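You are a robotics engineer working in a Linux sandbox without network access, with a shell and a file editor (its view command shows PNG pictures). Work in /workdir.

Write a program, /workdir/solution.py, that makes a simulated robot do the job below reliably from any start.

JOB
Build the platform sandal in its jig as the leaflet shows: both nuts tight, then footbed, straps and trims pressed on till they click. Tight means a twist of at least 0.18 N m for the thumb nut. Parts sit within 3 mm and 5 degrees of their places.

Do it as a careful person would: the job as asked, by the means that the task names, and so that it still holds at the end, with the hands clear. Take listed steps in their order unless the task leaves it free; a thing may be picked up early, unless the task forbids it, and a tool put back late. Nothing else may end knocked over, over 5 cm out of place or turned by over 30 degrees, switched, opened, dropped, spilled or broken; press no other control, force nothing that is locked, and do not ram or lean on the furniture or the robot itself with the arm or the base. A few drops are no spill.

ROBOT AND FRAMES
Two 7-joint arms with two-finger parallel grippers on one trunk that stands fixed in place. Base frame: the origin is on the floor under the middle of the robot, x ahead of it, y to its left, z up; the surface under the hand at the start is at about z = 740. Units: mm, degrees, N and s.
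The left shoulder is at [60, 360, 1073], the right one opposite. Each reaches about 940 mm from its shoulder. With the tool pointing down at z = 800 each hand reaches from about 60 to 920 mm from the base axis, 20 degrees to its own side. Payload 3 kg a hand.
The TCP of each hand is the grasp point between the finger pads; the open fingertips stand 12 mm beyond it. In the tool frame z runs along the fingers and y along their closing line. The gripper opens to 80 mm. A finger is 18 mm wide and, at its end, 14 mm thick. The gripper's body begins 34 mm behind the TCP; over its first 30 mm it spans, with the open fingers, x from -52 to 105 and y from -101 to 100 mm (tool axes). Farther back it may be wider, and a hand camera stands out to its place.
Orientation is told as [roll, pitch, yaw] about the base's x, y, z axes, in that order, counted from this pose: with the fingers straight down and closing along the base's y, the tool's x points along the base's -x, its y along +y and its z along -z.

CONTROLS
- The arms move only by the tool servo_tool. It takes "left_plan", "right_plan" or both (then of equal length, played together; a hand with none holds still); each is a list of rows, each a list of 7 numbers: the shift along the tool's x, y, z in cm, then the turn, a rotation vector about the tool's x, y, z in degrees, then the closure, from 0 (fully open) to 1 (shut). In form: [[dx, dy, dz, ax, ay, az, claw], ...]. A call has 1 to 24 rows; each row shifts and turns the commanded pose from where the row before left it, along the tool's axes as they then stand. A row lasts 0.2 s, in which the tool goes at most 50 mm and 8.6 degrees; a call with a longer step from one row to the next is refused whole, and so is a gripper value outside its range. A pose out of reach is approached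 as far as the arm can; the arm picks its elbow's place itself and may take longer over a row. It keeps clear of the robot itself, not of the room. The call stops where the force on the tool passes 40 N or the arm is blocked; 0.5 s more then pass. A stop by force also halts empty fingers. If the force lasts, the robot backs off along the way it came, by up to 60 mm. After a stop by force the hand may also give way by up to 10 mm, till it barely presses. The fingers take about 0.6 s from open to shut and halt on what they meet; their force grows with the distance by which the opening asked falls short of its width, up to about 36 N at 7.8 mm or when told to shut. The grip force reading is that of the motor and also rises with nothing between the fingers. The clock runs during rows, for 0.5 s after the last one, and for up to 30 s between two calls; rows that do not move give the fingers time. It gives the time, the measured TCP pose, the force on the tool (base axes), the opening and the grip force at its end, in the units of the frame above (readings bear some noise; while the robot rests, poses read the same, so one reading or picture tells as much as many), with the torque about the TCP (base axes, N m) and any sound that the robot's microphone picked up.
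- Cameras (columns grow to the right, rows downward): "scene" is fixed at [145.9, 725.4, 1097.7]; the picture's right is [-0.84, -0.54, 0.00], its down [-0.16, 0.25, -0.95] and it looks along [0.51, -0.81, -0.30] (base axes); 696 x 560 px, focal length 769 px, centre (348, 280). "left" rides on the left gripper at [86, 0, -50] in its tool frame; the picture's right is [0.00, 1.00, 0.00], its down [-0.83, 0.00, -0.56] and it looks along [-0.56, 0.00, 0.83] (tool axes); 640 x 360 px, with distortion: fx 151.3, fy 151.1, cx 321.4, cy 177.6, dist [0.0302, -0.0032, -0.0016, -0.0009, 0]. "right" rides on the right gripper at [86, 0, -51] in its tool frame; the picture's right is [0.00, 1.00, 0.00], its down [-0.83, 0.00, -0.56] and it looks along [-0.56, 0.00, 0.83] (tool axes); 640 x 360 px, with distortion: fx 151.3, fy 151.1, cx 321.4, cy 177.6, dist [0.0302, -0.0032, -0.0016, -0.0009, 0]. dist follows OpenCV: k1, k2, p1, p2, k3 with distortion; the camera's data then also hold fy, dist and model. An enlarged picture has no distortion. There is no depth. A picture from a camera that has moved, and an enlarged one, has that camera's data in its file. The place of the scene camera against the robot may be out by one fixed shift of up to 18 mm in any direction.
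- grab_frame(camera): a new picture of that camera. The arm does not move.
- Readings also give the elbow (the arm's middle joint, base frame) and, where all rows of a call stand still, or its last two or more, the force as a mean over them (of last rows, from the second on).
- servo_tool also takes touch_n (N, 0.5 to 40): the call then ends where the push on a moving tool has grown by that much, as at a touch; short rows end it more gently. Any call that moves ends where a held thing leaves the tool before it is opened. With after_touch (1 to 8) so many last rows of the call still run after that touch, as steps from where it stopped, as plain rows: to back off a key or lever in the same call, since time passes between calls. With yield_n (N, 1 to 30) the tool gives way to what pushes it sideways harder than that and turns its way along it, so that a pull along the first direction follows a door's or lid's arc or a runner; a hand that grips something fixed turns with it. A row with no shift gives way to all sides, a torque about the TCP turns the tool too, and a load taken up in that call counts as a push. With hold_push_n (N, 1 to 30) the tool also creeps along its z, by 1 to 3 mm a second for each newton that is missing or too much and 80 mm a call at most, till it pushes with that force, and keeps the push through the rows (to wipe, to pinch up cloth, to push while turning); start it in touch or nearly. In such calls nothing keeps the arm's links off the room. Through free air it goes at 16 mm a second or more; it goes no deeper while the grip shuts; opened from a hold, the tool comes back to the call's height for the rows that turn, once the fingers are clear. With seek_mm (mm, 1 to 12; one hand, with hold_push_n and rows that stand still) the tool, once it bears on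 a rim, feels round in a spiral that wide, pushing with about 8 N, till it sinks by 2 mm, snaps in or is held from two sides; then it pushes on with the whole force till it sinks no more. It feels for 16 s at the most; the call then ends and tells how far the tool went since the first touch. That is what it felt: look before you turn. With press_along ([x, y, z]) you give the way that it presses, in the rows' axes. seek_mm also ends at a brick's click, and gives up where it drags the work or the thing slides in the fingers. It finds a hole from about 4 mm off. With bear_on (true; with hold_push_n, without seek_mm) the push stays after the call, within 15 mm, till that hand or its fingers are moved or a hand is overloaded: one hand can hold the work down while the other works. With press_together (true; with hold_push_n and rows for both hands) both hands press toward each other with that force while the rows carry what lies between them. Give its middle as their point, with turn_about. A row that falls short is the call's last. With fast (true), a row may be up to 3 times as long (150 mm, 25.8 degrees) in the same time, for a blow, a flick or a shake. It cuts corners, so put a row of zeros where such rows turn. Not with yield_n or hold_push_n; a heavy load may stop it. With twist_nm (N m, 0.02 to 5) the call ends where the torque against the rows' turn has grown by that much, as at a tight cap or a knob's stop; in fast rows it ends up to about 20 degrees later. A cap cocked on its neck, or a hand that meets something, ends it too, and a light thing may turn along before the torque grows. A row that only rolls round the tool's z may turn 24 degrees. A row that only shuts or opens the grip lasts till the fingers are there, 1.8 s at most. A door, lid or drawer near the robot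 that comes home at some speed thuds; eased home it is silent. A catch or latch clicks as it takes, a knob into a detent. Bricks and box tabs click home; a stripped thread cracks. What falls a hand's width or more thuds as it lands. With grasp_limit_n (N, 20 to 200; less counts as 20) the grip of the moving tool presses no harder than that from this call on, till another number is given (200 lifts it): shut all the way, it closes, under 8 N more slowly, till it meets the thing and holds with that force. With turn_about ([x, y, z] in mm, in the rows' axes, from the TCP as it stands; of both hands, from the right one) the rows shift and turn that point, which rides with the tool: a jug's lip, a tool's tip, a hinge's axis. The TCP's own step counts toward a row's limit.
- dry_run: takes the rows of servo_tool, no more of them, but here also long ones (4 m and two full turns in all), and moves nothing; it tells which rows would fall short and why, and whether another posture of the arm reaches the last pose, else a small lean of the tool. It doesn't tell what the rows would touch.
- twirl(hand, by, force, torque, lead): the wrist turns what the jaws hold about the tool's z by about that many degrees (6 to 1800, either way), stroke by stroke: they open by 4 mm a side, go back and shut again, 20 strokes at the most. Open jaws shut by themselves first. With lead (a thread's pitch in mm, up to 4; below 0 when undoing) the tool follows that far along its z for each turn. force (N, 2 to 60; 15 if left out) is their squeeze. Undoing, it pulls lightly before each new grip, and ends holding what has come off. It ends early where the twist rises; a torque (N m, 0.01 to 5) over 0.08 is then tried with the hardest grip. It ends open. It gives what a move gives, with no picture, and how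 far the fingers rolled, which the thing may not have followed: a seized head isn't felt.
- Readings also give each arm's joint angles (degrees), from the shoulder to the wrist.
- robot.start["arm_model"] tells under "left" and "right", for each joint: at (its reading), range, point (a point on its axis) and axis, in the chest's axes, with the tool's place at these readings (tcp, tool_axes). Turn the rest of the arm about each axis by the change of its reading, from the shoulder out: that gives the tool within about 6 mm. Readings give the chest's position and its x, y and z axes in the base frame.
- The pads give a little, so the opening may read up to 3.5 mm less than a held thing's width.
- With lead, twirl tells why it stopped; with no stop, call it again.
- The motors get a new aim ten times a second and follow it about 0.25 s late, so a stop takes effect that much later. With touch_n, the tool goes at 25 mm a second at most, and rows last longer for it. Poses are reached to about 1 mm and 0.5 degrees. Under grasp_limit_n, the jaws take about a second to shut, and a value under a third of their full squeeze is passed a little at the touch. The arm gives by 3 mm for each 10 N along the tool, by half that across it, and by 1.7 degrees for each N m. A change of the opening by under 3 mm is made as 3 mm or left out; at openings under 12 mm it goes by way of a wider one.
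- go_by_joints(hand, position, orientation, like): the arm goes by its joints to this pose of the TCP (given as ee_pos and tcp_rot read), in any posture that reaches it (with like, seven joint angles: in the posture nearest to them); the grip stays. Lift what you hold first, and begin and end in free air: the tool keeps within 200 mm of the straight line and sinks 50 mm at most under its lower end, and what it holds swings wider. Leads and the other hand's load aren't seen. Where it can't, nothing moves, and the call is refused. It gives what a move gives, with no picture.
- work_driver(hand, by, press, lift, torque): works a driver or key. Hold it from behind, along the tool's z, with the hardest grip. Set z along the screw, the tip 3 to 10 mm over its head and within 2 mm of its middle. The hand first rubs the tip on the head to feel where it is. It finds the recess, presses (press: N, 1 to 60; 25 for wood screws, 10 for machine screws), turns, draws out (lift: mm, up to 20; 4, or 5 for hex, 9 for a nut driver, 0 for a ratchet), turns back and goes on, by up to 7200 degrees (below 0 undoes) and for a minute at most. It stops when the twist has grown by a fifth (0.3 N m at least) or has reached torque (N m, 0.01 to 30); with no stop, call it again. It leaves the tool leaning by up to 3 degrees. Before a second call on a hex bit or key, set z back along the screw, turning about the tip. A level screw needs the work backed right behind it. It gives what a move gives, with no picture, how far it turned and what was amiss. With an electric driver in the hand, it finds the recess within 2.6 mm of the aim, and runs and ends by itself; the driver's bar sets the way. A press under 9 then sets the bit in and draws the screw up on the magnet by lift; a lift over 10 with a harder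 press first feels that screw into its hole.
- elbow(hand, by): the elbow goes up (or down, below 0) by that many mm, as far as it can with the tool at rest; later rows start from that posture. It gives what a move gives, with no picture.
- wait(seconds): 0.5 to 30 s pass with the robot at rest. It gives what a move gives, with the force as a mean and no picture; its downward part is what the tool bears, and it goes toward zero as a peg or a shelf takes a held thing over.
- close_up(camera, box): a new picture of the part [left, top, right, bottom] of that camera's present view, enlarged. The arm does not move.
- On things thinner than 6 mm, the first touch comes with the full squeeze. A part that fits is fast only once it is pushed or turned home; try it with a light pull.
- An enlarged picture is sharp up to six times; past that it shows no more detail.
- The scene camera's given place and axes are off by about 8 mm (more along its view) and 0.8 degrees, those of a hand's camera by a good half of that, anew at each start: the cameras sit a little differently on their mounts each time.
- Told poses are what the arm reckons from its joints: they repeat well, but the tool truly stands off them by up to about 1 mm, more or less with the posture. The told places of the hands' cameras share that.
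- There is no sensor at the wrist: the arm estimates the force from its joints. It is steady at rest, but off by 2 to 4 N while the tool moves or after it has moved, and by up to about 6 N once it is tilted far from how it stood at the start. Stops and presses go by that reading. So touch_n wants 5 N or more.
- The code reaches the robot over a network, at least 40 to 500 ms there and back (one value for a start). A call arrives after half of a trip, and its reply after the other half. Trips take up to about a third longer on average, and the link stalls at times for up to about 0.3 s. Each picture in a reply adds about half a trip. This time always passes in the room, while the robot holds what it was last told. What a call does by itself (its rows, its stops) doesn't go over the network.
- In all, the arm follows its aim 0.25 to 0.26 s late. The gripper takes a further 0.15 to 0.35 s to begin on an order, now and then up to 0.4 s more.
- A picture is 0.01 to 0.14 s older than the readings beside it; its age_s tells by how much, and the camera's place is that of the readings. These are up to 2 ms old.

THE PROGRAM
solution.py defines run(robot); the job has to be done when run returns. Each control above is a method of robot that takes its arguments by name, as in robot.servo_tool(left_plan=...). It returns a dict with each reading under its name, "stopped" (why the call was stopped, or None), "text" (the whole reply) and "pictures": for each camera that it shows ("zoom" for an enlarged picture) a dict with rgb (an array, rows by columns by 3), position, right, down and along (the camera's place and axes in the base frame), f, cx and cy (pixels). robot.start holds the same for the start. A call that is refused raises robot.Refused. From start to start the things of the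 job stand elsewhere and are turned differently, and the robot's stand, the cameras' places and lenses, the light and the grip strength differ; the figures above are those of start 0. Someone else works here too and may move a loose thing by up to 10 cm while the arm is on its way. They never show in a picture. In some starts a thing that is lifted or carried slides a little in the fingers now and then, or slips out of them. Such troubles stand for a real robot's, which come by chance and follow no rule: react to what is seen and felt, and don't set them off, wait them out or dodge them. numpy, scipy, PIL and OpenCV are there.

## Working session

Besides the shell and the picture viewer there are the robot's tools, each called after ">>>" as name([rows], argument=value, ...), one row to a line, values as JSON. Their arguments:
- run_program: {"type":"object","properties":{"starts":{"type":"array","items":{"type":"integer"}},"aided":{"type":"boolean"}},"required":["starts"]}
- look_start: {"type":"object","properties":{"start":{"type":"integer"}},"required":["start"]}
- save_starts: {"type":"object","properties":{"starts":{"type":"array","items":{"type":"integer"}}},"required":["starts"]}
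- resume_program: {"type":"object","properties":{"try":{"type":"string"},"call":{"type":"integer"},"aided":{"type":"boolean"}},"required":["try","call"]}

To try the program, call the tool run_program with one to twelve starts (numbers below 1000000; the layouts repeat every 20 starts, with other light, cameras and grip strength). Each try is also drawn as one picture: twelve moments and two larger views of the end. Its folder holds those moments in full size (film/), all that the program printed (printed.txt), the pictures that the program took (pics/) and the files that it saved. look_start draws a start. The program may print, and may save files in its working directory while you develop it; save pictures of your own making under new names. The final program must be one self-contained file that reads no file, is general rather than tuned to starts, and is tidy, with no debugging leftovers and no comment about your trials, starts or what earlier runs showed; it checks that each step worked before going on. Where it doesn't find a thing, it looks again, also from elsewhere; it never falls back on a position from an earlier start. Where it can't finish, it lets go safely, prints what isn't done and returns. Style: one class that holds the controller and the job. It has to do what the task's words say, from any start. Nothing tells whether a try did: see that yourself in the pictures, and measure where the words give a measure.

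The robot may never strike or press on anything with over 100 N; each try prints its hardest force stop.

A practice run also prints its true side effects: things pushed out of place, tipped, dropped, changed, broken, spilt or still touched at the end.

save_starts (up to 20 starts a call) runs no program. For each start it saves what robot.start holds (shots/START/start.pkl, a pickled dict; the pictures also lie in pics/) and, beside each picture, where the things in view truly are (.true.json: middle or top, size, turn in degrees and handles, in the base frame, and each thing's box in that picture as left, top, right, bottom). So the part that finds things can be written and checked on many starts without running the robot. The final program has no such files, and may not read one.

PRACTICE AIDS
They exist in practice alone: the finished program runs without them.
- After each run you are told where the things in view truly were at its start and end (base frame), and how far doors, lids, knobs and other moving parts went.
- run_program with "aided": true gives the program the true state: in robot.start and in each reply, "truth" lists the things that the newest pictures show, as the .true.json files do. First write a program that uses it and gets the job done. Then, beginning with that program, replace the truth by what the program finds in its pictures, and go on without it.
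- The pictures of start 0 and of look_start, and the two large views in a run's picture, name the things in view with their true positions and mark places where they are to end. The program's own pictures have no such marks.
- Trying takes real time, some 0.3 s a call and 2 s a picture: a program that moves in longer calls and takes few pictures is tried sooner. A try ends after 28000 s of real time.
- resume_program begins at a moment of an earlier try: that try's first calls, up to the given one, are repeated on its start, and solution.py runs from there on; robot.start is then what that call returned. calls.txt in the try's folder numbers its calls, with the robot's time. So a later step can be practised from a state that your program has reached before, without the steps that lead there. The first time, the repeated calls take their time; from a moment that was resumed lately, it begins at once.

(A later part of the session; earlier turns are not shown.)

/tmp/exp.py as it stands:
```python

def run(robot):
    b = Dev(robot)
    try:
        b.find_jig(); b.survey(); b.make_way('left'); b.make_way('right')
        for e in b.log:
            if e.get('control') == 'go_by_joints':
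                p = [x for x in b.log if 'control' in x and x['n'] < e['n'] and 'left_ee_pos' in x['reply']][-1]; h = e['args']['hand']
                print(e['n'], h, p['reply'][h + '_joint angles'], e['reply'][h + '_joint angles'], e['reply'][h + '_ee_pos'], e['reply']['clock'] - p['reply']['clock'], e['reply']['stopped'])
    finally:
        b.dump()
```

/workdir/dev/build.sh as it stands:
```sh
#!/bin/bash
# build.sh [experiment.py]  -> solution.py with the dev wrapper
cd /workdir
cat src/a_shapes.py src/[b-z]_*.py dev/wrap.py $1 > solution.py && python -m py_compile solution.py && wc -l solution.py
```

>>> run_program(starts=[77,79,82,83,87,88,96,98,80,81,84,85], aided=false)

```text
start 77: the program ran to its end; ended at 1391 s after 727 calls; force stops 0; side effects: none; picture: runs/030_start77/film.png
truly, at the start (base frame, mm): platform layer middle [755.0, 210.0, 756.0], turned 0.0 degrees; platform layer middle [755.0, -260.0, 756.0], turned 0.0 degrees; platform layer middle [755.0, -370.0, 756.0], turned 0.0 degrees; platform layer middle [755.0, 100.0, 756.0], turned 0.0 degrees; platform layer middle [696.0, 341.0, 756.0], turned 177.0 degrees; thumb nut middle [754.0, 27.0, 755.0], turned 51.0 degrees; thumb nut middle [771.0, -187.0, 755.0], turned -175.0 degrees; sandal footbed middle [755.0, -480.0, 758.0], turned 0.0 degrees; toe strap middle [847.0, -39.0, 763.0], turned 134.0 degrees; instep strap middle [834.0, -135.0, 763.0], turned 150.0 degrees; daisy trim middle [774.0, -42.0, 758.0], turned -100.0 degrees; strap button middle [777.0, -137.0, 757.0], turned -179.0 degrees; sandal outsole middle [680.0, -80.0, 789.0], turned -90.0 degrees; napkin middle [741.0, 511.0, 756.0], its own corners [[877.0, 509.0, 741.0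], [777.0, 469.0, 742.0], [651.0, 572.0, 741.0], [757.0, 633.0, 741.0]], 31% lying open; sandal project board middle [755.0, -80.0, 748.0], turned -90.0 degrees
truly, at the end (base frame, mm): platform layer middle [681.0, -80.0, 788.0], turned -90.0 degrees; platform layer middle [681.0, -80.0, 776.0], turned -90.0 degrees; platform layer middle [681.0, -80.0, 764.0], turned -90.0 degrees; platform layer middle [681.0, -80.0, 800.0], turned -90.0 degrees; platform layer middle [681.0, -80.0, 812.0], turned -90.0 degrees; thumb nut middle [681.0, 3.0, 823.0], turned -95.0 degrees; thumb nut middle [680.0, -101.0, 823.0], turned 16.0 degrees; sandal footbed middle [680.0, -79.0, 827.0], turned -90.0 degrees; toe strap middle [680.0, -139.0, 854.0], turned -91.0 degrees; instep strap middle [680.0, -49.0, 867.0], turned 90.0 degrees; daisy trim middle [680.0, -139.0, 886.0], turned 135.0 degrees; strap button middle [680.0, -49.0, 911.0], turned 98.0 degrees; napkin middle [741.0, 511.0, 756.0], its own corners [[877.0, 509.0, 741.0], [777.0, 469.0, 742.0], [651.0, 572.0, 741.0], [757.0, 633.0, 741.0]], 31% lying open; blue t-shirt middle [779.0, -695.0, 776.0], its own corners (two of the hem, then the upper outer ends) [[775.0, -616.0, 745.0], [783.0, -688.0, 745.0], [681.0, -744.0, 745.0], [856.0, -640.0, 745.0]], the middle of its top edge [756.0, -779.0, 749.0], 20% lying open; laundry tub middle [770.0, -692.0, 785.0], turned 0.0 degrees
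Step 12: the button has slipped out of the fingers.
The sandal is built.

start 79: the program ran to its end; ended at 1091 s after 509 calls; force stops 0; side effects: none; picture: runs/030_start79/film.png
truly, at the start (base frame, mm): platform layer middle [655.0, 160.0, 756.0], turned 0.0 degrees; platform layer middle [655.0, -310.0, 756.0], turned 0.0 degrees; platform layer middle [655.0, -420.0, 756.0], turned 0.0 degrees; platform layer middle [655.0, 50.0, 756.0], turned 0.0 degrees; platform layer middle [655.0, 270.0, 756.0], turned 0.0 degrees; thumb nut middle [690.0, -40.0, 755.0], turned 90.0 degrees; thumb nut middle [690.0, -220.0, 755.0], turned 90.0 degrees; sandal footbed middle [622.0, -557.0, 758.0], turned 1.0 degrees; toe strap middle [770.0, -28.0, 763.0], turned 96.0 degrees; instep strap middle [755.0, -90.0, 763.0], turned -59.0 degrees; daisy trim middle [690.0, -102.0, 758.0], turned 90.0 degrees; strap button middle [651.0, -172.0, 757.0], turned 12.0 degrees; sandal outsole middle [580.0, -130.0, 789.0], turned -90.0 degrees; napkin middle [641.0, 461.0, 756.0], its own corners [[777.0, 459.0, 741.0], [677.0, 419.0, 742.0], [551.0, 522.0, 741.0], [657.0, 583.0, 741.0]], 31% lying open; sandal project board middle [655.0, -130.0, 748.0], turned -90.0 degrees; sandal leaflet middle [929.0, -118.0, 873.0], turned -92.0 degrees
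truly, at the end (base frame, mm): platform layer middle [580.0, -131.0, 788.0], turned -91.0 degrees; platform layer middle [581.0, -131.0, 776.0], turned -91.0 degrees; platform layer middle [581.0, -131.0, 764.0], turned -91.0 degrees; platform layer middle [581.0, -131.0, 800.0], turned -91.0 degrees; platform layer middle [580.0, -130.0, 812.0], turned -90.0 degrees; thumb nut middle [580.0, -153.0, 823.0], turned -68.0 degrees; thumb nut middle [581.0, -49.0, 823.0], turned -25.0 degrees; sandal footbed middle [580.0, -131.0, 827.0], turned -90.0 degrees; toe strap middle [580.0, -191.0, 854.0], turned -91.0 degrees; instep strap middle [580.0, -101.0, 867.0], turned 89.0 degrees; daisy trim middle [580.0, -191.0, 886.0], turned 0.0 degrees; strap button middle [580.0, -101.0, 911.0], turned 132.0 degrees; napkin middle [641.0, 461.0, 756.0], its own corners [[777.0, 459.0, 741.0], [677.0, 419.0, 742.0], [551.0, 522.0, 741.0], [657.0, 583.0, 741.0]], 31% lying open; blue t-shirt middle [679.0, -745.0, 776.0], its own corners (two of the hem, then the upper outer ends) [[675.0, -666.0, 745.0], [683.0, -738.0, 745.0], [581.0, -794.0, 745.0], [756.0, -690.0, 745.0]], the middle of its top edge [656.0, -829.0, 749.0], 20% lying open; laundry tub middle [670.0, -742.0, 785.0], turned 0.0 degrees
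The sandal is built.

start 82: the program ran to its end; ended at 1075 s after 486 calls; force stops 0; side effects: none; picture: runs/030_start82/film.png
truly, at the start (base frame, mm): platform layer middle [755.0, 160.0, 756.0], turned 0.0 degrees; platform layer middle [755.0, -310.0, 756.0], turned 0.0 degrees; platform layer middle [755.0, -420.0, 756.0], turned 0.0 degrees; platform layer middle [755.0, 50.0, 756.0], turned 0.0 degrees; platform layer middle [755.0, 270.0, 756.0], turned 0.0 degrees; thumb nut middle [790.0, -40.0, 755.0], turned 90.0 degrees; thumb nut middle [783.0, -230.0, 755.0], turned -93.0 degrees; sandal footbed middle [796.0, -529.0, 758.0], turned 174.0 degrees; toe strap middle [854.0, -155.0, 763.0], turned 146.0 degrees; instep strap middle [879.0, -205.0, 763.0], turned -29.0 degrees; daisy trim middle [790.0, -102.0, 758.0], turned 90.0 degrees; strap button middle [796.0, -188.0, 757.0], turned 176.0 degrees; napkin middle [740.0, 461.0, 756.0], its own corners [[876.0, 460.0, 741.0], [777.0, 420.0, 742.0], [650.0, 522.0, 741.0], [756.0, 583.0, 741.0]], 31% lying open; sandal outsole middle [680.0, -130.0, 789.0], turned -90.0 degrees
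truly, at the end (base frame, mm): platform layer middle [681.0, -131.0, 788.0], turned -91.0 degrees; platform layer middle [680.0, -131.0, 776.0], turned -91.0 degrees; platform layer middle [680.0, -131.0, 764.0], turned -90.0 degrees; platform layer middle [681.0, -131.0, 800.0], turned -91.0 degrees; platform layer middle [680.0, -131.0, 812.0], turned -90.0 degrees; thumb nut middle [681.0, -48.0, 823.0], turned 88.0 degrees; thumb nut middle [680.0, -152.0, 823.0], turned 57.0 degrees; sandal footbed middle [680.0, -130.0, 827.0], turned -90.0 degrees; toe strap middle [680.0, -190.0, 854.0], turned -90.0 degrees; instep strap middle [680.0, -100.0, 867.0], turned 90.0 degrees; daisy trim middle [680.0, -190.0, 886.0], turned -90.0 degrees; strap button middle [680.0, -100.0, 911.0], turned 87.0 degrees; napkin middle [740.0, 461.0, 756.0], its own corners [[876.0, 460.0, 741.0], [777.0, 420.0, 742.0], [650.0, 522.0, 741.0], [756.0, 583.0, 741.0]], 31% lying open; blue t-shirt middle [780.0, -745.0, 776.0], its own corners (two of the hem, then the upper outer ends) [[775.0, -666.0, 745.0], [783.0, -738.0, 745.0], [681.0, -794.0, 745.0], [856.0, -690.0, 745.0]], the middle of its top edge [757.0, -829.0, 749.0], 20% lying open; laundry tub middle [770.0, -742.0, 785.0], turned 0.0 degrees
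Step 5: the blue layer has slipped out of the fingers.
The sandal is built.

start 83: the program ran to its end; ended at 1405 s after 707 calls; force stops 0; side effects: none; picture: runs/030_start83/film.png
truly, at the start (base frame, mm): platform layer middle [655.0, 260.0, 756.0], turned 0.0 degrees; platform layer middle [655.0, -210.0, 756.0], turned 0.0 degrees; platform layer middle [655.0, -320.0, 756.0], turned 0.0 degrees; platform layer middle [655.0, 150.0, 756.0], turned 0.0 degrees; platform layer middle [655.0, 370.0, 756.0], turned 0.0 degrees; thumb nut middle [655.0, 56.0, 755.0], turned 175.0 degrees; thumb nut middle [690.0, -120.0, 755.0], turned 90.0 degrees; sandal footbed middle [655.0, -430.0, 758.0], turned 0.0 degrees; toe strap middle [756.0, 13.0, 763.0], turned 162.0 degrees; instep strap middle [763.0, -88.0, 791.0], turned 0.0 degrees; daisy trim middle [690.0, -2.0, 758.0], turned 90.0 degrees; strap button middle [648.0, -113.0, 757.0], turned -85.0 degrees; sandal outsole middle [580.0, -30.0, 789.0], turned -90.0 degrees; sandal project board middle [655.0, -30.0, 748.0], turned -90.0 degrees; sandal leaflet middle [925.0, -65.0, 873.0], turned -88.0 degrees
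truly, at the end (base frame, mm): platform layer middle [580.0, -31.0, 788.0], turned -91.0 degrees; platform layer middle [581.0, -31.0, 800.0], turned -91.0 degrees; platform layer middle [581.0, -30.0, 764.0], turned -91.0 degrees; platform layer middle [581.0, -31.0, 776.0], turned -91.0 degrees; platform layer middle [580.0, -29.0, 812.0], turned -90.0 degrees; thumb nut middle [581.0, 52.0, 823.0], turned -18.0 degrees; thumb nut middle [580.0, -52.0, 823.0], turned -73.0 degrees; sandal footbed middle [580.0, -30.0, 827.0], turned -90.0 degrees; toe strap middle [580.0, -90.0, 854.0], turned -90.0 degrees; instep strap middle [580.0, 0.0, 867.0], turned 90.0 degrees; daisy trim middle [580.0, -90.0, 886.0], turned 90.0 degrees; strap button middle [580.0, 0.0, 911.0], turned -131.0 degrees; napkin middle [640.0, 561.0, 756.0], its own corners [[776.0, 560.0, 741.0], [677.0, 520.0, 742.0], [550.0, 622.0, 741.0], [656.0, 683.0, 741.0]], 31% lying open; blue t-shirt middle [680.0, -645.0, 776.0], its own corners (two of the hem, then the upper outer ends) [[675.0, -566.0, 745.0], [683.0, -638.0, 745.0], [581.0, -694.0, 745.0], [756.0, -590.0, 745.0]], the middle of its top edge [657.0, -729.0, 749.0], 20% lying open; laundry tub middle [670.0, -642.0, 785.0], turned 0.0 degrees
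Step 1: the right arm did not get through (stopped in row 3 (right hand): the held thing left the tool; the commanded pose is now the measured one).
Step 1: the blue layer has slipped out of the fingers.
Step 1: the blue layer has slid too far in the fingers.
Step 4: the yellow layer is not where it was.
The sandal is built.

start 87: the program ran to its end; ended at 1030 s after 444 calls; force stops 0; side effects: none; picture: runs/030_start87/film.png
truly, at the start (base frame, mm): platform layer middle [655.0, 110.0, 756.0], turned 0.0 degrees; platform layer middle [655.0, -360.0, 756.0], turned 0.0 degrees; platform layer middle [655.0, -470.0, 756.0], turned 0.0 degrees; platform layer middle [655.0, 0.0, 756.0], turned 0.0 degrees; platform layer middle [655.0, 220.0, 756.0], turned 0.0 degrees; thumb nut middle [672.0, -96.0, 755.0], turned -116.0 degrees; thumb nut middle [690.0, -270.0, 755.0], turned 90.0 degrees; sandal footbed middle [655.0, -580.0, 758.0], turned 0.0 degrees; toe strap middle [763.0, -122.0, 778.0], turned 0.0 degrees; instep strap middle [756.0, -219.0, 763.0], turned 142.0 degrees; daisy trim middle [690.0, -152.0, 758.0], turned 90.0 degrees; strap button middle [669.0, -208.0, 757.0], turned 60.0 degrees; sandal outsole middle [580.0, -180.0, 789.0], turned -90.0 degrees; sandal project board middle [655.0, -180.0, 748.0], turned -90.0 degrees; napkin middle [641.0, 411.0, 756.0], its own corners [[777.0, 409.0, 741.0], [677.0, 369.0, 742.0], [551.0, 472.0, 741.0], [657.0, 533.0, 741.0]], 31% lying open
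truly, at the end (base frame, mm): platform layer middle [581.0, -179.0, 788.0], turned -90.0 degrees; platform layer middle [581.0, -179.0, 776.0], turned -90.0 degrees; platform layer middle [581.0, -180.0, 764.0], turned -90.0 degrees; platform layer middle [581.0, -179.0, 800.0], turned -90.0 degrees; platform layer middle [581.0, -179.0, 812.0], turned -90.0 degrees; thumb nut middle [581.0, -201.0, 823.0], turned -95.0 degrees; thumb nut middle [581.0, -97.0, 823.0], turned -21.0 degrees; sandal footbed middle [581.0, -179.0, 827.0], turned -90.0 degrees; toe strap middle [581.0, -239.0, 854.0], turned 90.0 degrees; instep strap middle [581.0, -149.0, 867.0], turned 90.0 degrees; daisy trim middle [581.0, -239.0, 886.0], turned 0.0 degrees; strap button middle [581.0, -149.0, 911.0], turned 64.0 degrees; napkin middle [641.0, 411.0, 756.0], its own corners [[777.0, 409.0, 741.0], [677.0, 369.0, 742.0], [551.0, 472.0, 741.0], [657.0, 533.0, 741.0]], 31% lying open; blue t-shirt middle [679.0, -795.0, 776.0], its own corners (two of the hem, then the upper outer ends) [[675.0, -716.0, 745.0], [683.0, -788.0, 745.0], [581.0, -844.0, 745.0], [756.0, -740.0, 745.0]], the middle of its top edge [656.0, -879.0, 749.0], 20% lying open; laundry tub middle [670.0, -792.0, 785.0], turned 0.0 degrees
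The sandal is built.

start 88: the program ran to its end; ended at 1046 s after 482 calls; force stops 0; side effects: none; picture: runs/030_start88/film.png
truly, at the start (base frame, mm): platform layer middle [755.0, 260.0, 756.0], turned 0.0 degrees; platform layer middle [755.0, -210.0, 756.0], turned 0.0 degrees; platform layer middle [755.0, -320.0, 756.0], turned 0.0 degrees; platform layer middle [755.0, 150.0, 756.0], turned 0.0 degrees; platform layer middle [755.0, 370.0, 756.0], turned 0.0 degrees; thumb nut middle [790.0, 60.0, 755.0], turned 90.0 degrees; thumb nut middle [753.0, -118.0, 755.0], turned -77.0 degrees; sandal footbed middle [811.0, -421.0, 758.0], turned -3.0 degrees; toe strap middle [863.0, 28.0, 778.0], turned 0.0 degrees; instep strap middle [852.0, -107.0, 763.0], turned -77.0 degrees; daisy trim middle [775.0, -8.0, 758.0], turned 35.0 degrees; strap button middle [796.0, -77.0, 757.0], turned 100.0 degrees; sandal outsole middle [680.0, -30.0, 789.0], turned -90.0 degrees; sandal project board middle [755.0, -30.0, 748.0], turned -90.0 degrees
truly, at the end (base frame, mm): platform layer middle [680.0, -29.0, 764.0], turned -90.0 degrees; platform layer middle [680.0, -29.0, 776.0], turned -91.0 degrees; platform layer middle [680.0, -28.0, 788.0], turned -91.0 degrees; platform layer middle [680.0, -28.0, 800.0], turned -90.0 degrees; platform layer middle [680.0, -28.0, 812.0], turned -90.0 degrees; thumb nut middle [680.0, -51.0, 823.0], turned -47.0 degrees; thumb nut middle [681.0, 53.0, 823.0], turned 1.0 degrees; sandal footbed middle [680.0, -29.0, 827.0], turned -90.0 degrees; toe strap middle [680.0, -89.0, 854.0], turned 90.0 degrees; instep strap middle [680.0, 1.0, 867.0], turned 90.0 degrees; daisy trim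 middle [680.0, -89.0, 886.0], turned -90.0 degrees; strap button middle [680.0, 1.0, 911.0], turned 11.0 degrees; napkin middle [740.0, 561.0, 756.0], its own corners [[876.0, 560.0, 741.0], [777.0, 520.0, 742.0], [650.0, 622.0, 741.0], [756.0, 683.0, 741.0]], 31% lying open; blue t-shirt middle [780.0, -645.0, 776.0], its own corners (two of the hem, then the upper outer ends) [[775.0, -566.0, 745.0], [783.0, -638.0, 745.0], [681.0, -694.0, 745.0], [856.0, -590.0, 745.0]], the middle of its top edge [757.0, -729.0, 749.0], 20% lying open; laundry tub middle [770.0, -642.0, 785.0], turned 0.0 degrees
The sandal is built.

start 96: the program ran to its end; ended at 1537 s after 673 calls; force stops 0; side effects: none; picture: runs/030_start96/film.png
truly, at the start (base frame, mm): platform layer middle [655.0, 260.0, 756.0], turned 0.0 degrees; platform layer middle [655.0, -210.0, 756.0], turned 0.0 degrees; platform layer middle [655.0, -320.0, 756.0], turned 0.0 degrees; platform layer middle [655.0, 150.0, 756.0], turned 0.0 degrees; platform layer middle [655.0, 370.0, 756.0], turned 0.0 degrees; thumb nut middle [690.0, 60.0, 755.0], turned 90.0 degrees; thumb nut middle [699.0, -129.0, 755.0], turned 161.0 degrees; sandal footbed middle [655.0, -430.0, 758.0], turned 0.0 degrees; toe strap middle [777.0, 48.0, 763.0], turned -161.0 degrees; instep strap middle [763.0, -88.0, 791.0], turned 0.0 degrees; daisy trim middle [679.0, 8.0, 758.0], turned 178.0 degrees; strap button middle [694.0, -84.0, 757.0], turned -84.0 degrees; sandal outsole middle [580.0, -30.0, 789.0], turned -90.0 degrees; sandal project board middle [655.0, -30.0, 748.0], turned -90.0 degrees; napkin middle [640.0, 561.0, 756.0], its own corners [[776.0, 560.0, 741.0], [677.0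, 520.0, 742.0], [550.0, 622.0, 741.0], [656.0, 683.0, 741.0]], 31% lying open
truly, at the end (base frame, mm): platform layer middle [580.0, -29.0, 764.0], turned -90.0 degrees; platform layer middle [581.0, -28.0, 800.0], turned -90.0 degrees; platform layer middle [580.0, -28.0, 788.0], turned -90.0 degrees; platform layer middle [580.0, -28.0, 776.0], turned -90.0 degrees; platform layer middle [580.0, -28.0, 812.0], turned -90.0 degrees; thumb nut middle [581.0, -51.0, 823.0], turned -165.0 degrees; thumb nut middle [581.0, 53.0, 823.0], turned 177.0 degrees; sandal footbed middle [581.0, -29.0, 827.0], turned -90.0 degrees; toe strap middle [581.0, -89.0, 854.0], turned -90.0 degrees; instep strap middle [581.0, 1.0, 867.0], turned 90.0 degrees; daisy trim middle [581.0, -89.0, 886.0], turned -180.0 degrees; strap button middle [581.0, 1.0, 911.0], turned -170.0 degrees; napkin middle [640.0, 561.0, 756.0], its own corners [[776.0, 560.0, 741.0], [677.0, 520.0, 742.0], [550.0, 622.0, 741.0], [656.0, 683.0, 741.0]], 31% lying open; blue t-shirt middle [680.0, -645.0, 776.0], its own corners (two of the hem, then the upper outer ends) [[675.0, -566.0, 745.0], [683.0, -638.0, 745.0], [581.0, -694.0, 745.0], [756.0, -590.0, 745.0]], the middle of its top edge [657.0, -729.0, 749.0], 20% lying open; laundry tub middle [670.0, -642.0, 785.0], turned 0.0 degrees
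Step 1: the blue layer has slid too far in the fingers.
Step 7: the nut has slipped out of the fingers.
The sandal is built.

start 98: the program ran to its end; ended at 1276 s after 579 calls; force stops 0; side effects: none; picture: runs/030_start98/film.png
truly, at the start (base frame, mm): platform layer middle [705.0, 110.0, 756.0], turned 0.0 degrees; platform layer middle [705.0, -360.0, 756.0], turned 0.0 degrees; platform layer middle [705.0, -470.0, 756.0], turned 0.0 degrees; platform layer middle [705.0, 0.0, 756.0], turned 0.0 degrees; platform layer middle [705.0, 220.0, 756.0], turned 0.0 degrees; thumb nut middle [740.0, -90.0, 755.0], turned 90.0 degrees; thumb nut middle [740.0, -270.0, 755.0], turned 90.0 degrees; sandal footbed middle [705.0, -580.0, 758.0], turned 0.0 degrees; toe strap middle [801.0, -112.0, 763.0], turned 51.0 degrees; instep strap middle [801.0, -182.0, 763.0], turned -4.0 degrees; daisy trim middle [721.0, -141.0, 758.0], turned 67.0 degrees; strap button middle [740.0, -208.0, 757.0], turned 90.0 degrees; sandal outsole middle [630.0, -180.0, 789.0], turned -90.0 degrees; sandal project board middle [705.0, -180.0, 748.0], turned -90.0 degrees; napkin middle [690.0, 411.0, 756.0], its own corners [[826.0, 410.0, 741.0], [727.0, 370.0, 742.0], [600.0, 472.0, 741.0], [706.0, 533.0, 741.0]], 31% lying open
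truly, at the end (base frame, mm): platform layer middle [631.0, -179.0, 788.0], turned -90.0 degrees; platform layer middle [630.0, -180.0, 776.0], turned -90.0 degrees; platform layer middle [629.0, -180.0, 764.0], turned -90.0 degrees; platform layer middle [630.0, -179.0, 800.0], turned -91.0 degrees; platform layer middle [630.0, -179.0, 812.0], turned -91.0 degrees; thumb nut middle [630.0, -97.0, 823.0], turned -169.0 degrees; thumb nut middle [630.0, -201.0, 823.0], turned -51.0 degrees; sandal footbed middle [630.0, -179.0, 827.0], turned -90.0 degrees; toe strap middle [630.0, -239.0, 854.0], turned -90.0 degrees; instep strap middle [630.0, -149.0, 867.0], turned 90.0 degrees; daisy trim middle [630.0, -239.0, 886.0], turned -46.0 degrees; strap button middle [630.0, -149.0, 911.0], turned 1.0 degrees; napkin middle [690.0, 411.0, 756.0], its own corners [[826.0, 410.0, 741.0], [727.0, 370.0, 742.0], [600.0, 472.0, 741.0], [706.0, 533.0, 741.0]], 31% lying open; blue t-shirt middle [730.0, -795.0, 776.0], its own corners (two of the hem, then the upper outer ends) [[725.0, -716.0, 745.0], [733.0, -788.0, 745.0], [631.0, -844.0, 745.0], [806.0, -740.0, 745.0]], the middle of its top edge [707.0, -879.0, 749.0], 20% lying open; laundry tub middle [720.0, -792.0, 785.0], turned 0.0 degrees
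Step 9: no hand can take the toe strap where it lies.
Step 9: the toe strap is not where it was.
The sandal is built.

start 80: the program ran to its end; ended at 1148 s after 473 calls; force stops 0; side effects: none; picture: runs/030_start80/film.png
truly, at the start (base frame, mm): platform layer middle [655.0, 210.0, 756.0], turned 0.0 degrees; platform layer middle [655.0, -260.0, 756.0], turned 0.0 degrees; platform layer middle [655.0, -370.0, 756.0], turned 0.0 degrees; platform layer middle [655.0, 100.0, 756.0], turned 0.0 degrees; platform layer middle [655.0, 320.0, 756.0], turned 0.0 degrees; thumb nut middle [690.0, 10.0, 755.0], turned 90.0 degrees; thumb nut middle [690.0, -170.0, 755.0], turned 90.0 degrees; sandal footbed middle [655.0, -480.0, 758.0], turned 0.0 degrees; toe strap middle [796.0, -20.0, 763.0], turned -24.0 degrees; instep strap middle [773.0, -100.0, 763.0], turned -179.0 degrees; daisy trim middle [690.0, -52.0, 758.0], turned 90.0 degrees; strap button middle [646.0, -154.0, 757.0], turned 84.0 degrees; sandal outsole middle [580.0, -80.0, 789.0], turned -90.0 degrees; sandal project board middle [655.0, -80.0, 748.0], turned -90.0 degrees; sandal leaflet middle [925.0, -80.0, 873.0], turned -90.0 degrees; napkin middle [640.0, 511.0, 756.0], its own corners [[776.0, 510.0, 741.0], [677.0, 470.0, 742.0], [550.0, 572.0, 741.0], [656.0, 633.0, 741.0]], 31% lying open
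truly, at the end (base frame, mm): platform layer middle [581.0, -79.0, 788.0], turned -90.0 degrees; platform layer middle [581.0, -79.0, 800.0], turned -90.0 degrees; platform layer middle [580.0, -79.0, 764.0], turned -90.0 degrees; platform layer middle [581.0, -79.0, 776.0], turned -90.0 degrees; platform layer middle [581.0, -79.0, 812.0], turned -90.0 degrees; thumb nut middle [580.0, -101.0, 823.0], turned -153.0 degrees; thumb nut middle [581.0, 3.0, 823.0], turned -25.0 degrees; sandal footbed middle [580.0, -79.0, 827.0], turned -90.0 degrees; toe strap middle [580.0, -139.0, 854.0], turned -91.0 degrees; instep strap middle [581.0, -49.0, 867.0], turned 89.0 degrees; daisy trim middle [580.0, -139.0, 886.0], turned 0.0 degrees; strap button middle [581.0, -49.0, 911.0], turned -82.0 degrees; napkin middle [640.0, 511.0, 756.0], its own corners [[776.0, 510.0, 741.0], [677.0, 470.0, 742.0], [550.0, 572.0, 741.0], [656.0, 633.0, 741.0]], 31% lying open; blue t-shirt middle [680.0, -695.0, 776.0], its own corners (two of the hem, then the upper outer ends) [[675.0, -616.0, 745.0], [683.0, -688.0, 745.0], [581.0, -744.0, 745.0], [756.0, -640.0, 745.0]], the middle of its top edge [657.0, -779.0, 749.0], 20% lying open; laundry tub middle [670.0, -692.0, 785.0], turned 0.0 degrees
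Step 3: the blue layer is not where it was.
The sandal is built.

start 81: the program ran to its end; ended at 1394 s after 866 calls; force stops 0; side effects: none; picture: runs/030_start81/film.png
truly, at the start (base frame, mm): platform layer middle [655.0, 210.0, 756.0], turned 0.0 degrees; platform layer middle [655.0, -260.0, 756.0], turned 0.0 degrees; platform layer middle [655.0, -370.0, 756.0], turned 0.0 degrees; platform layer middle [655.0, 100.0, 756.0], turned 0.0 degrees; platform layer middle [682.0, 325.0, 756.0], turned 179.0 degrees; thumb nut middle [690.0, 10.0, 755.0], turned 90.0 degrees; thumb nut middle [690.0, -170.0, 755.0], turned 90.0 degrees; sandal footbed middle [655.0, -480.0, 758.0], turned 0.0 degrees; toe strap middle [776.0, -42.0, 763.0], turned -50.0 degrees; instep strap middle [763.0, -111.0, 763.0], turned -108.0 degrees; daisy trim middle [690.0, -52.0, 758.0], turned 90.0 degrees; strap button middle [668.0, -104.0, 757.0], turned 0.0 degrees; sandal outsole middle [580.0, -80.0, 789.0], turned -90.0 degrees; sandal project board middle [655.0, -80.0, 748.0], turned -90.0 degrees; sandal leaflet middle [933.0, -143.0, 873.0], turned -91.0 degrees
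truly, at the end (base frame, mm): platform layer middle [579.0, -81.0, 788.0], turned -90.0 degrees; platform layer middle [580.0, -80.0, 776.0], turned -90.0 degrees; platform layer middle [580.0, -81.0, 764.0], turned -90.0 degrees; platform layer middle [579.0, -81.0, 800.0], turned -90.0 degrees; platform layer middle [579.0, -81.0, 812.0], turned -90.0 degrees; thumb nut middle [690.0, 10.0, 755.0], turned 90.0 degrees; thumb nut middle [588.0, -105.0, 830.0], turned -107.0 degrees; sandal footbed middle [655.0, -480.0, 758.0], turned 0.0 degrees; toe strap middle [776.0, -42.0, 763.0], turned -116.0 degrees; instep strap middle [763.0, -111.0, 763.0], turned -128.0 degrees; daisy trim middle [690.0, -52.0, 758.0], turned 90.0 degrees; strap button middle [656.0, -295.0, 757.0], turned -149.0 degrees; napkin middle [641.0, 511.0, 756.0], its own corners [[777.0, 509.0, 741.0], [677.0, 469.0, 742.0], [551.0, 572.0, 741.0], [657.0, 633.0, 741.0]], 31% lying open; blue t-shirt middle [679.0, -695.0, 776.0], its own corners (two of the hem, then the upper outer ends) [[675.0, -616.0, 745.0], [683.0, -688.0, 745.0], [581.0, -744.0, 745.0], [756.0, -640.0, 745.0]], the middle of its top edge [656.0, -779.0, 749.0], 20% lying open; laundry tub middle [670.0, -692.0, 785.0], turned 0.0 degrees
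Step 6: the nut came off its stud.
Step 6: the nut is not where it was.
Step 6: the nut is not where it was.
Step 6: the nut is not where it was.
Step 6: the nut is not where it was.
Not fitted: nut, nut, footbed, toe strap, instep strap, daisy, button.

start 84: the program ran to its end; ended at 953 s after 471 calls; force stops 0; side effects: none; picture: runs/030_start84/film.png
truly, at the start (base frame, mm): platform layer middle [655.0, 160.0, 756.0], turned 0.0 degrees; platform layer middle [655.0, -310.0, 756.0], turned 0.0 degrees; platform layer middle [655.0, -420.0, 756.0], turned 0.0 degrees; platform layer middle [655.0, 50.0, 756.0], turned 0.0 degrees; platform layer middle [655.0, 270.0, 756.0], turned 0.0 degrees; thumb nut middle [690.0, -40.0, 755.0], turned 90.0 degrees; thumb nut middle [661.0, -224.0, 755.0], turned 88.0 degrees; sandal footbed middle [655.0, -530.0, 758.0], turned 0.0 degrees; toe strap middle [763.0, -72.0, 778.0], turned 0.0 degrees; instep strap middle [770.0, -151.0, 763.0], turned -96.0 degrees; daisy trim middle [657.0, -108.0, 758.0], turned 165.0 degrees; strap button middle [690.0, -158.0, 757.0], turned 90.0 degrees; sandal outsole middle [580.0, -130.0, 789.0], turned -90.0 degrees; sandal project board middle [655.0, -130.0, 748.0], turned -90.0 degrees; napkin middle [640.0, 461.0, 756.0], its own corners [[776.0, 460.0, 741.0], [677.0, 420.0, 742.0], [550.0, 522.0, 741.0], [656.0, 583.0, 741.0]], 31% lying open; sandal leaflet middle [925.0, -130.0, 873.0], turned -90.0 degrees
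truly, at the end (base frame, mm): platform layer middle [581.0, -131.0, 788.0], turned -90.0 degrees; platform layer middle [581.0, -130.0, 776.0], turned -91.0 degrees; platform layer middle [580.0, -131.0, 764.0], turned -91.0 degrees; platform layer middle [580.0, -130.0, 800.0], turned -91.0 degrees; platform layer middle [580.0, -130.0, 812.0], turned -91.0 degrees; thumb nut middle [580.0, -152.0, 823.0], turned -120.0 degrees; thumb nut middle [581.0, -48.0, 823.0], turned -180.0 degrees; sandal footbed middle [580.0, -130.0, 827.0], turned -91.0 degrees; toe strap middle [579.0, -190.0, 854.0], turned -91.0 degrees; instep strap middle [581.0, -100.0, 867.0], turned 89.0 degrees; daisy trim middle [579.0, -190.0, 886.0], turned 179.0 degrees; strap button middle [581.0, -100.0, 911.0], turned 0.0 degrees; napkin middle [640.0, 461.0, 756.0], its own corners [[776.0, 460.0, 741.0], [677.0, 420.0, 742.0], [550.0, 522.0, 741.0], [656.0, 583.0, 741.0]], 31% lying open; blue t-shirt middle [680.0, -745.0, 776.0], its own corners (two of the hem, then the upper outer ends) [[675.0, -666.0, 745.0], [683.0, -738.0, 745.0], [581.0, -794.0, 745.0], [756.0, -690.0, 745.0]], the middle of its top edge [657.0, -829.0, 749.0], 20% lying open; laundry tub middle [670.0, -742.0, 785.0], turned 0.0 degrees
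The sandal is built.

start 85: the program ran to its end; ended at 1078 s after 498 calls; force stops 0; side effects: none; picture: runs/030_start85/film.png
truly, at the start (base frame, mm): platform layer middle [705.0, 110.0, 756.0], turned 0.0 degrees; platform layer middle [705.0, -360.0, 756.0], turned 0.0 degrees; platform layer middle [705.0, -470.0, 756.0], turned 0.0 degrees; platform layer middle [705.0, 0.0, 756.0], turned 0.0 degrees; platform layer middle [749.0, 254.0, 756.0], turned 180.0 degrees; thumb nut middle [737.0, -79.0, 755.0], turned -142.0 degrees; thumb nut middle [727.0, -258.0, 755.0], turned 43.0 degrees; sandal footbed middle [705.0, -580.0, 758.0], turned 0.0 degrees; toe strap middle [830.0, -149.0, 763.0], turned 67.0 degrees; instep strap middle [803.0, -273.0, 763.0], turned -85.0 degrees; daisy trim middle [740.0, -152.0, 758.0], turned 90.0 degrees; strap button middle [740.0, -208.0, 757.0], turned 90.0 degrees; sandal outsole middle [630.0, -180.0, 789.0], turned -90.0 degrees; sandal project board middle [705.0, -180.0, 748.0], turned -90.0 degrees; napkin middle [690.0, 411.0, 756.0], its own corners [[826.0, 410.0, 741.0], [727.0, 370.0, 742.0], [600.0, 472.0, 741.0], [706.0, 533.0, 741.0]], 31% lying open
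truly, at the end (base frame, mm): platform layer middle [630.0, -179.0, 788.0], turned -91.0 degrees; platform layer middle [631.0, -179.0, 776.0], turned -91.0 degrees; platform layer middle [630.0, -179.0, 764.0], turned -91.0 degrees; platform layer middle [631.0, -179.0, 800.0], turned -91.0 degrees; platform layer middle [631.0, -179.0, 812.0], turned -90.0 degrees; thumb nut middle [631.0, -97.0, 823.0], turned 101.0 degrees; thumb nut middle [630.0, -201.0, 823.0], turned -136.0 degrees; sandal footbed middle [630.0, -179.0, 827.0], turned -90.0 degrees; toe strap middle [630.0, -239.0, 854.0], turned -90.0 degrees; instep strap middle [630.0, -149.0, 867.0], turned 90.0 degrees; daisy trim middle [630.0, -239.0, 886.0], turned 0.0 degrees; strap button middle [630.0, -149.0, 911.0], turned 1.0 degrees; napkin middle [690.0, 411.0, 756.0], its own corners [[826.0, 410.0, 741.0], [727.0, 370.0, 742.0], [600.0, 472.0, 741.0], [706.0, 533.0, 741.0]], 31% lying open; blue t-shirt middle [730.0, -795.0, 776.0], its own corners (two of the hem, then the upper outer ends) [[725.0, -716.0, 745.0], [733.0, -788.0, 745.0], [631.0, -844.0, 745.0], [806.0, -740.0, 745.0]], the middle of its top edge [707.0, -879.0, 749.0], 20% lying open; laundry tub middle [720.0, -792.0, 785.0], turned 0.0 degrees
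Step 10: the instep strap is not where it was.
The sandal is built.
```

View /workdir/runs/030_start81/film.png

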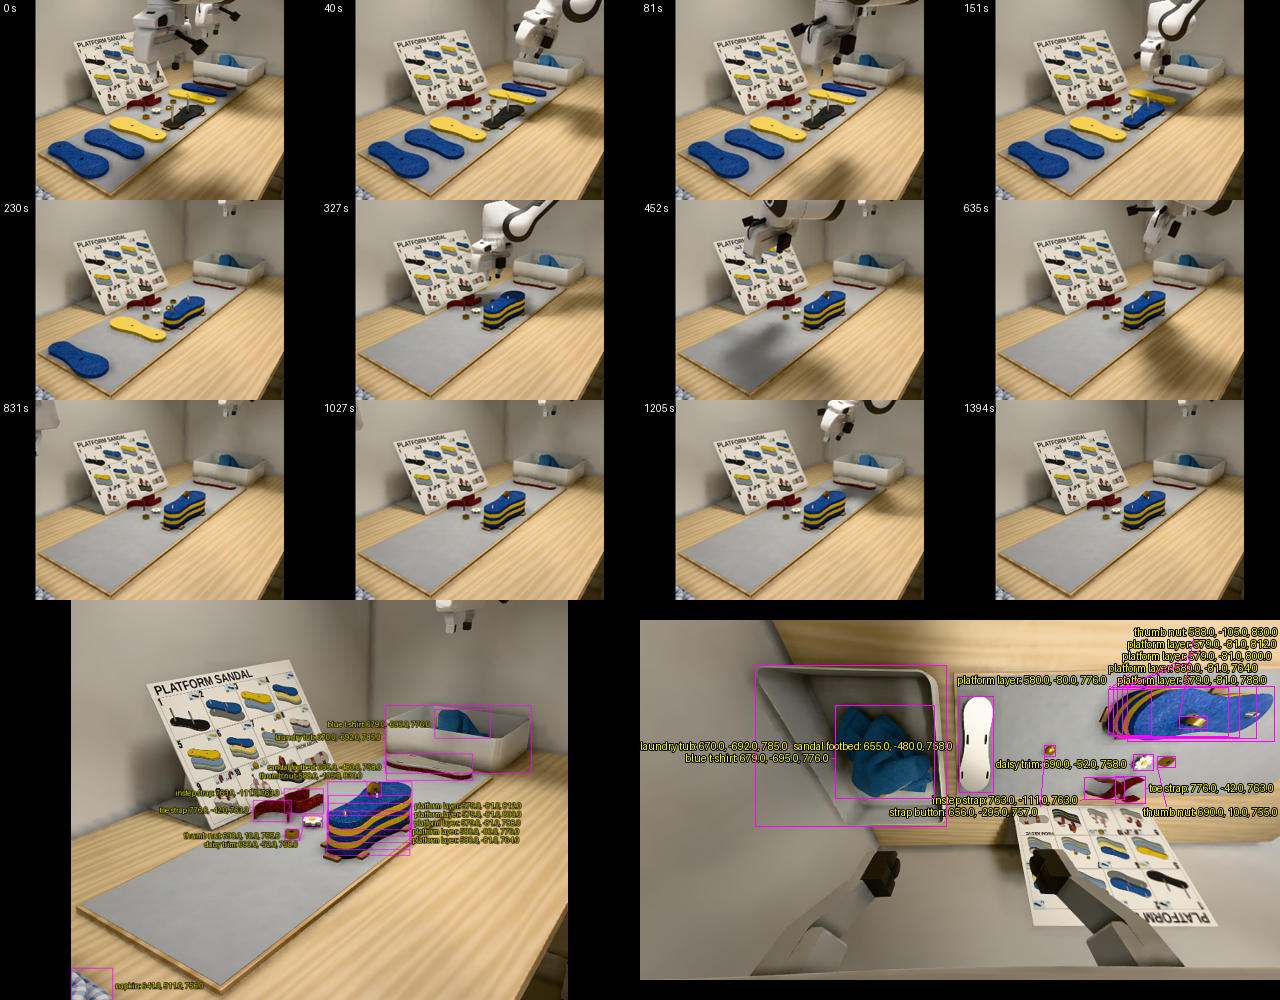

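```bash
cd /workdir/runs/030_start81; ls; ls pics | wc -l; grep -n "twirl" calls.txt | cut -c1-400; head -c 1500 calls.txt; cat ../../dev/res.py
```

```text
calls.txt
film
film.png
pics
printed.txt
solution.py
558
285:285 423.5 s twirl
1 2.0 s servo_tool
2 2.1 s dry_run
3 7.7 s servo_tool
4 8.8 s servo_tool
5 8.9 s close_up
6 9.4 s dry_run
7 11.5 s servo_tool
8 11.7 s close_up
9 11.9 s dry_run
10 14.4 s servo_tool
11 14.5 s close_up
12 14.8 s dry_run
13 17.9 s servo_tool
14 18.0 s close_up
15 18.3 s dry_run
16 21.2 s servo_tool
17 21.3 s close_up
18 21.6 s dry_run
19 24.2 s servo_tool
20 24.4 s close_up
21 24.7 s dry_run
22 27.4 s servo_tool
23 27.6 s close_up
24 31.2 s servo_tool
25 34.1 s go_by_joints
26 34.3 s dry_run
27 39.8 s servo_tool
28 41.2 s servo_tool
29 41.4 s close_up
30 41.6 s dry_run
31 43.2 s servo_tool
32 43.3 s close_up
33 43.6 s dry_run
34 46.5 s servo_tool
35 46.6 s close_up
36 46.9 s dry_run
37 49.9 s servo_tool
38 50.0 s close_up
39 54.6 s servo_tool
40 57.3 s go_by_joints
41 57.4 s dry_run
42 60.5 s servo_tool
43 60.6 s close_up
44 60.9 s dry_run
45 63.6 s servo_tool
46 63.7 s close_up
47 64.0 s dry_run
48 66.7 s servo_tool
49 66.8 s close_up
50 69.9 s servo_tool
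51 70.0 s dry_run
52 75.5 s servo_tool
53 76.4 s servo_tool
54 76.5 s close_up
55 76.8 s dry_run
56 78.6 s servo_tool
57 78.8 s close_up
58 79.0 s dry_run
59 80.7 s servo_tool
60 80.8 s close_up
61 90.8 s servo_tool
62 91.0 s close_up
63 91.2 s close_up
64 91.5 s close_up
65 93.4 s servo_tool
66 93.6 s close_up
67 99.2 s servo_tool
68 100.3 s servo_tool
69 100.4 s dry_run
70 105.9 s servo_tool
71 106.8 s servo_tool
72 106.9 s close_up
73 107.2 s dry_run
74 108.8 s servo_tool
75 109.0 s close_up
76 109.2 s dry_run
77 110.7 s s"""res.py RUN CALL [code]: builds a solution.py that goes on from the snapshot at that call."""
import sys,pickle,zlib,base64,glob,os
run,n=sys.argv[1],int(sys.argv[2]);code=sys.argv[3] if len(sys.argv)>3 else 'b.build()'
d=sorted(glob.glob(f'/workdir/runs/*{run}'))[-1]
log=pickle.load(open(d+'/log.pkl','rb'))
snap=[e for e in log if 'snapshot' in e and e['n']<=n][-1]['snapshot'];print('snapshot at',pickle.loads(snap)['ncalls'])
code=code.replace('\n','\n        ')
open('/tmp/exp.py','w').write(f'''

def run(robot):
    b = Dev(robot); b.restore(robot, {base64.b64encode(zlib.compress(snap))!r})
    b.ncalls = {n}
    try:
        {code}
    finally:
        b.dump()
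''')
os.system('bash /workdir/dev/build.sh /tmp/exp.py')
```

```bash
cd /workdir/runs/030_start81; sed -n 255,300p calls.txt; ls pics | grep png | awk 'NR>60 && NR<125' | tr '\n' ' '; cat ../../mont.py; cat ../../dev/build.sh; ls ../../dev
```

```text
255 376.2 s close_up
256 377.7 s servo_tool
257 377.9 s close_up
258 379.2 s servo_tool
259 380.6 s servo_tool
260 381.4 s servo_tool
261 382.3 s servo_tool
262 382.4 s close_up
263 383.8 s servo_tool
264 385.1 s servo_tool
265 385.9 s servo_tool
266 386.8 s servo_tool
267 387.0 s close_up
268 388.3 s servo_tool
269 389.7 s servo_tool
270 390.5 s servo_tool
271 391.4 s servo_tool
272 391.7 s close_up
273 393.0 s servo_tool
274 394.4 s servo_tool
275 395.2 s servo_tool
276 396.1 s servo_tool
277 396.2 s close_up
278 397.6 s servo_tool
279 398.9 s servo_tool
280 399.9 s servo_tool
281 400.9 s servo_tool
282 401.2 s close_up
283 402.5 s servo_tool
284 403.8 s servo_tool
285 423.5 s twirl
286 424.8 s servo_tool
287 425.9 s servo_tool
288 427.4 s servo_tool
289 429.0 s servo_tool
290 429.2 s dry_run
291 430.2 s servo_tool
292 430.3 s close_up
293 430.5 s close_up
294 430.8 s close_up
295 433.5 s servo_tool
296 433.7 s dry_run
297 439.2 s servo_tool
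298 440.2 s servo_tool
299 440.4 s close_up
300 440.6 s dry_run
232_zoom.png 237_zoom.png 239_zoom.png 243_zoom.png 245_zoom.png 247_zoom.png 253_zoom.png 258_zoom.png 263_zoom.png 268_zoom.png 273_zoom.png 279_zoom.png 284_zoom.png 289_zoom.png 291_zoom.png 297_zoom.png 302_zoom.png 307_zoom.png 312_zoom.png 317_zoom.png 329_zoom.png 330_zoom.png 331_zoom.png 336_zoom.png 339_zoom.png 342_zoom.png 345_zoom.png 346_zoom.png 348_zoom.png 354_zoom.png 357_zoom.png 360_zoom.png 363_zoom.png 364_zoom.png 365_zoom.png 366_zoom.png 372_zoom.png 375_zoom.png 378_zoom.png 381_zoom.png 384_zoom.png 387_zoom.png 388_zoom.png 390_zoom.png 396_zoom.png 399_zoom.png 402_zoom.png 405_zoom.png 406_zoom.png 407_zoom.png 408_zoom.png 411_zoom.png 414_zoom.png 420_zoom.png 427_zoom.png 432_zoom.png 434_zoom.png 435_zoom.png 437_zoom.png 444_zoom.png 447_zoom.png 450_zoom.png 452_zoom.png 453_zoom.png import sys
from PIL import Image
def mont(files,out,cols=2,scale=1):
    ims=[Image.open(f).convert('RGB') if isinstance(f,str) else Image.fromarray(f) for f in files]
    if scale!=1: ims=[i.resize((int(i.width*scale),int(i.height*scale)),Image.LANCZOS) for i in ims]
    w=max(i.width for i in ims);h=max(i.height for i in ims)
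    rows=(len(ims)+cols-1)//cols
    W=Image.new('RGB',(w*cols,h*rows))
    for j,im in enumerate(ims): W.paste(im,((j%cols)*w,(j//cols)*h))
    W.save(out)
if __name__=='__main__':
    mont(sys.argv[4:],sys.argv[1],int(sys.argv[2]),float(sys.argv[3]))
#!/bin/bash
# build.sh [experiment.py]  -> solution.py with the dev wrapper
cd /workdir
cat src/a_shapes.py src/[b-z]_*.py dev/wrap.py $1 > solution.py && python -m py_compile solution.py && wc -l solution.py
all20.sh
base0.py
bias.py
build.sh
cal1.pkl
cal1.py
devbuild_029.py
drageval.py
drops.py
env.py
exp1.py
fake.py
final.sh
final_030.py
fitstrap.py
full.py
hb.py
hops.py
off.py
outline_pts.npy
posture.py
res.py
settleeval.py
shp.py
shp2.py
shp3.py
shp4.py
sil.py
soles.py
strapeval.py
strapmc.py
sub.py
t1.py
t2.py
t3.py
t4.py
tr.py
vt.py
why.py
wrap.py
```

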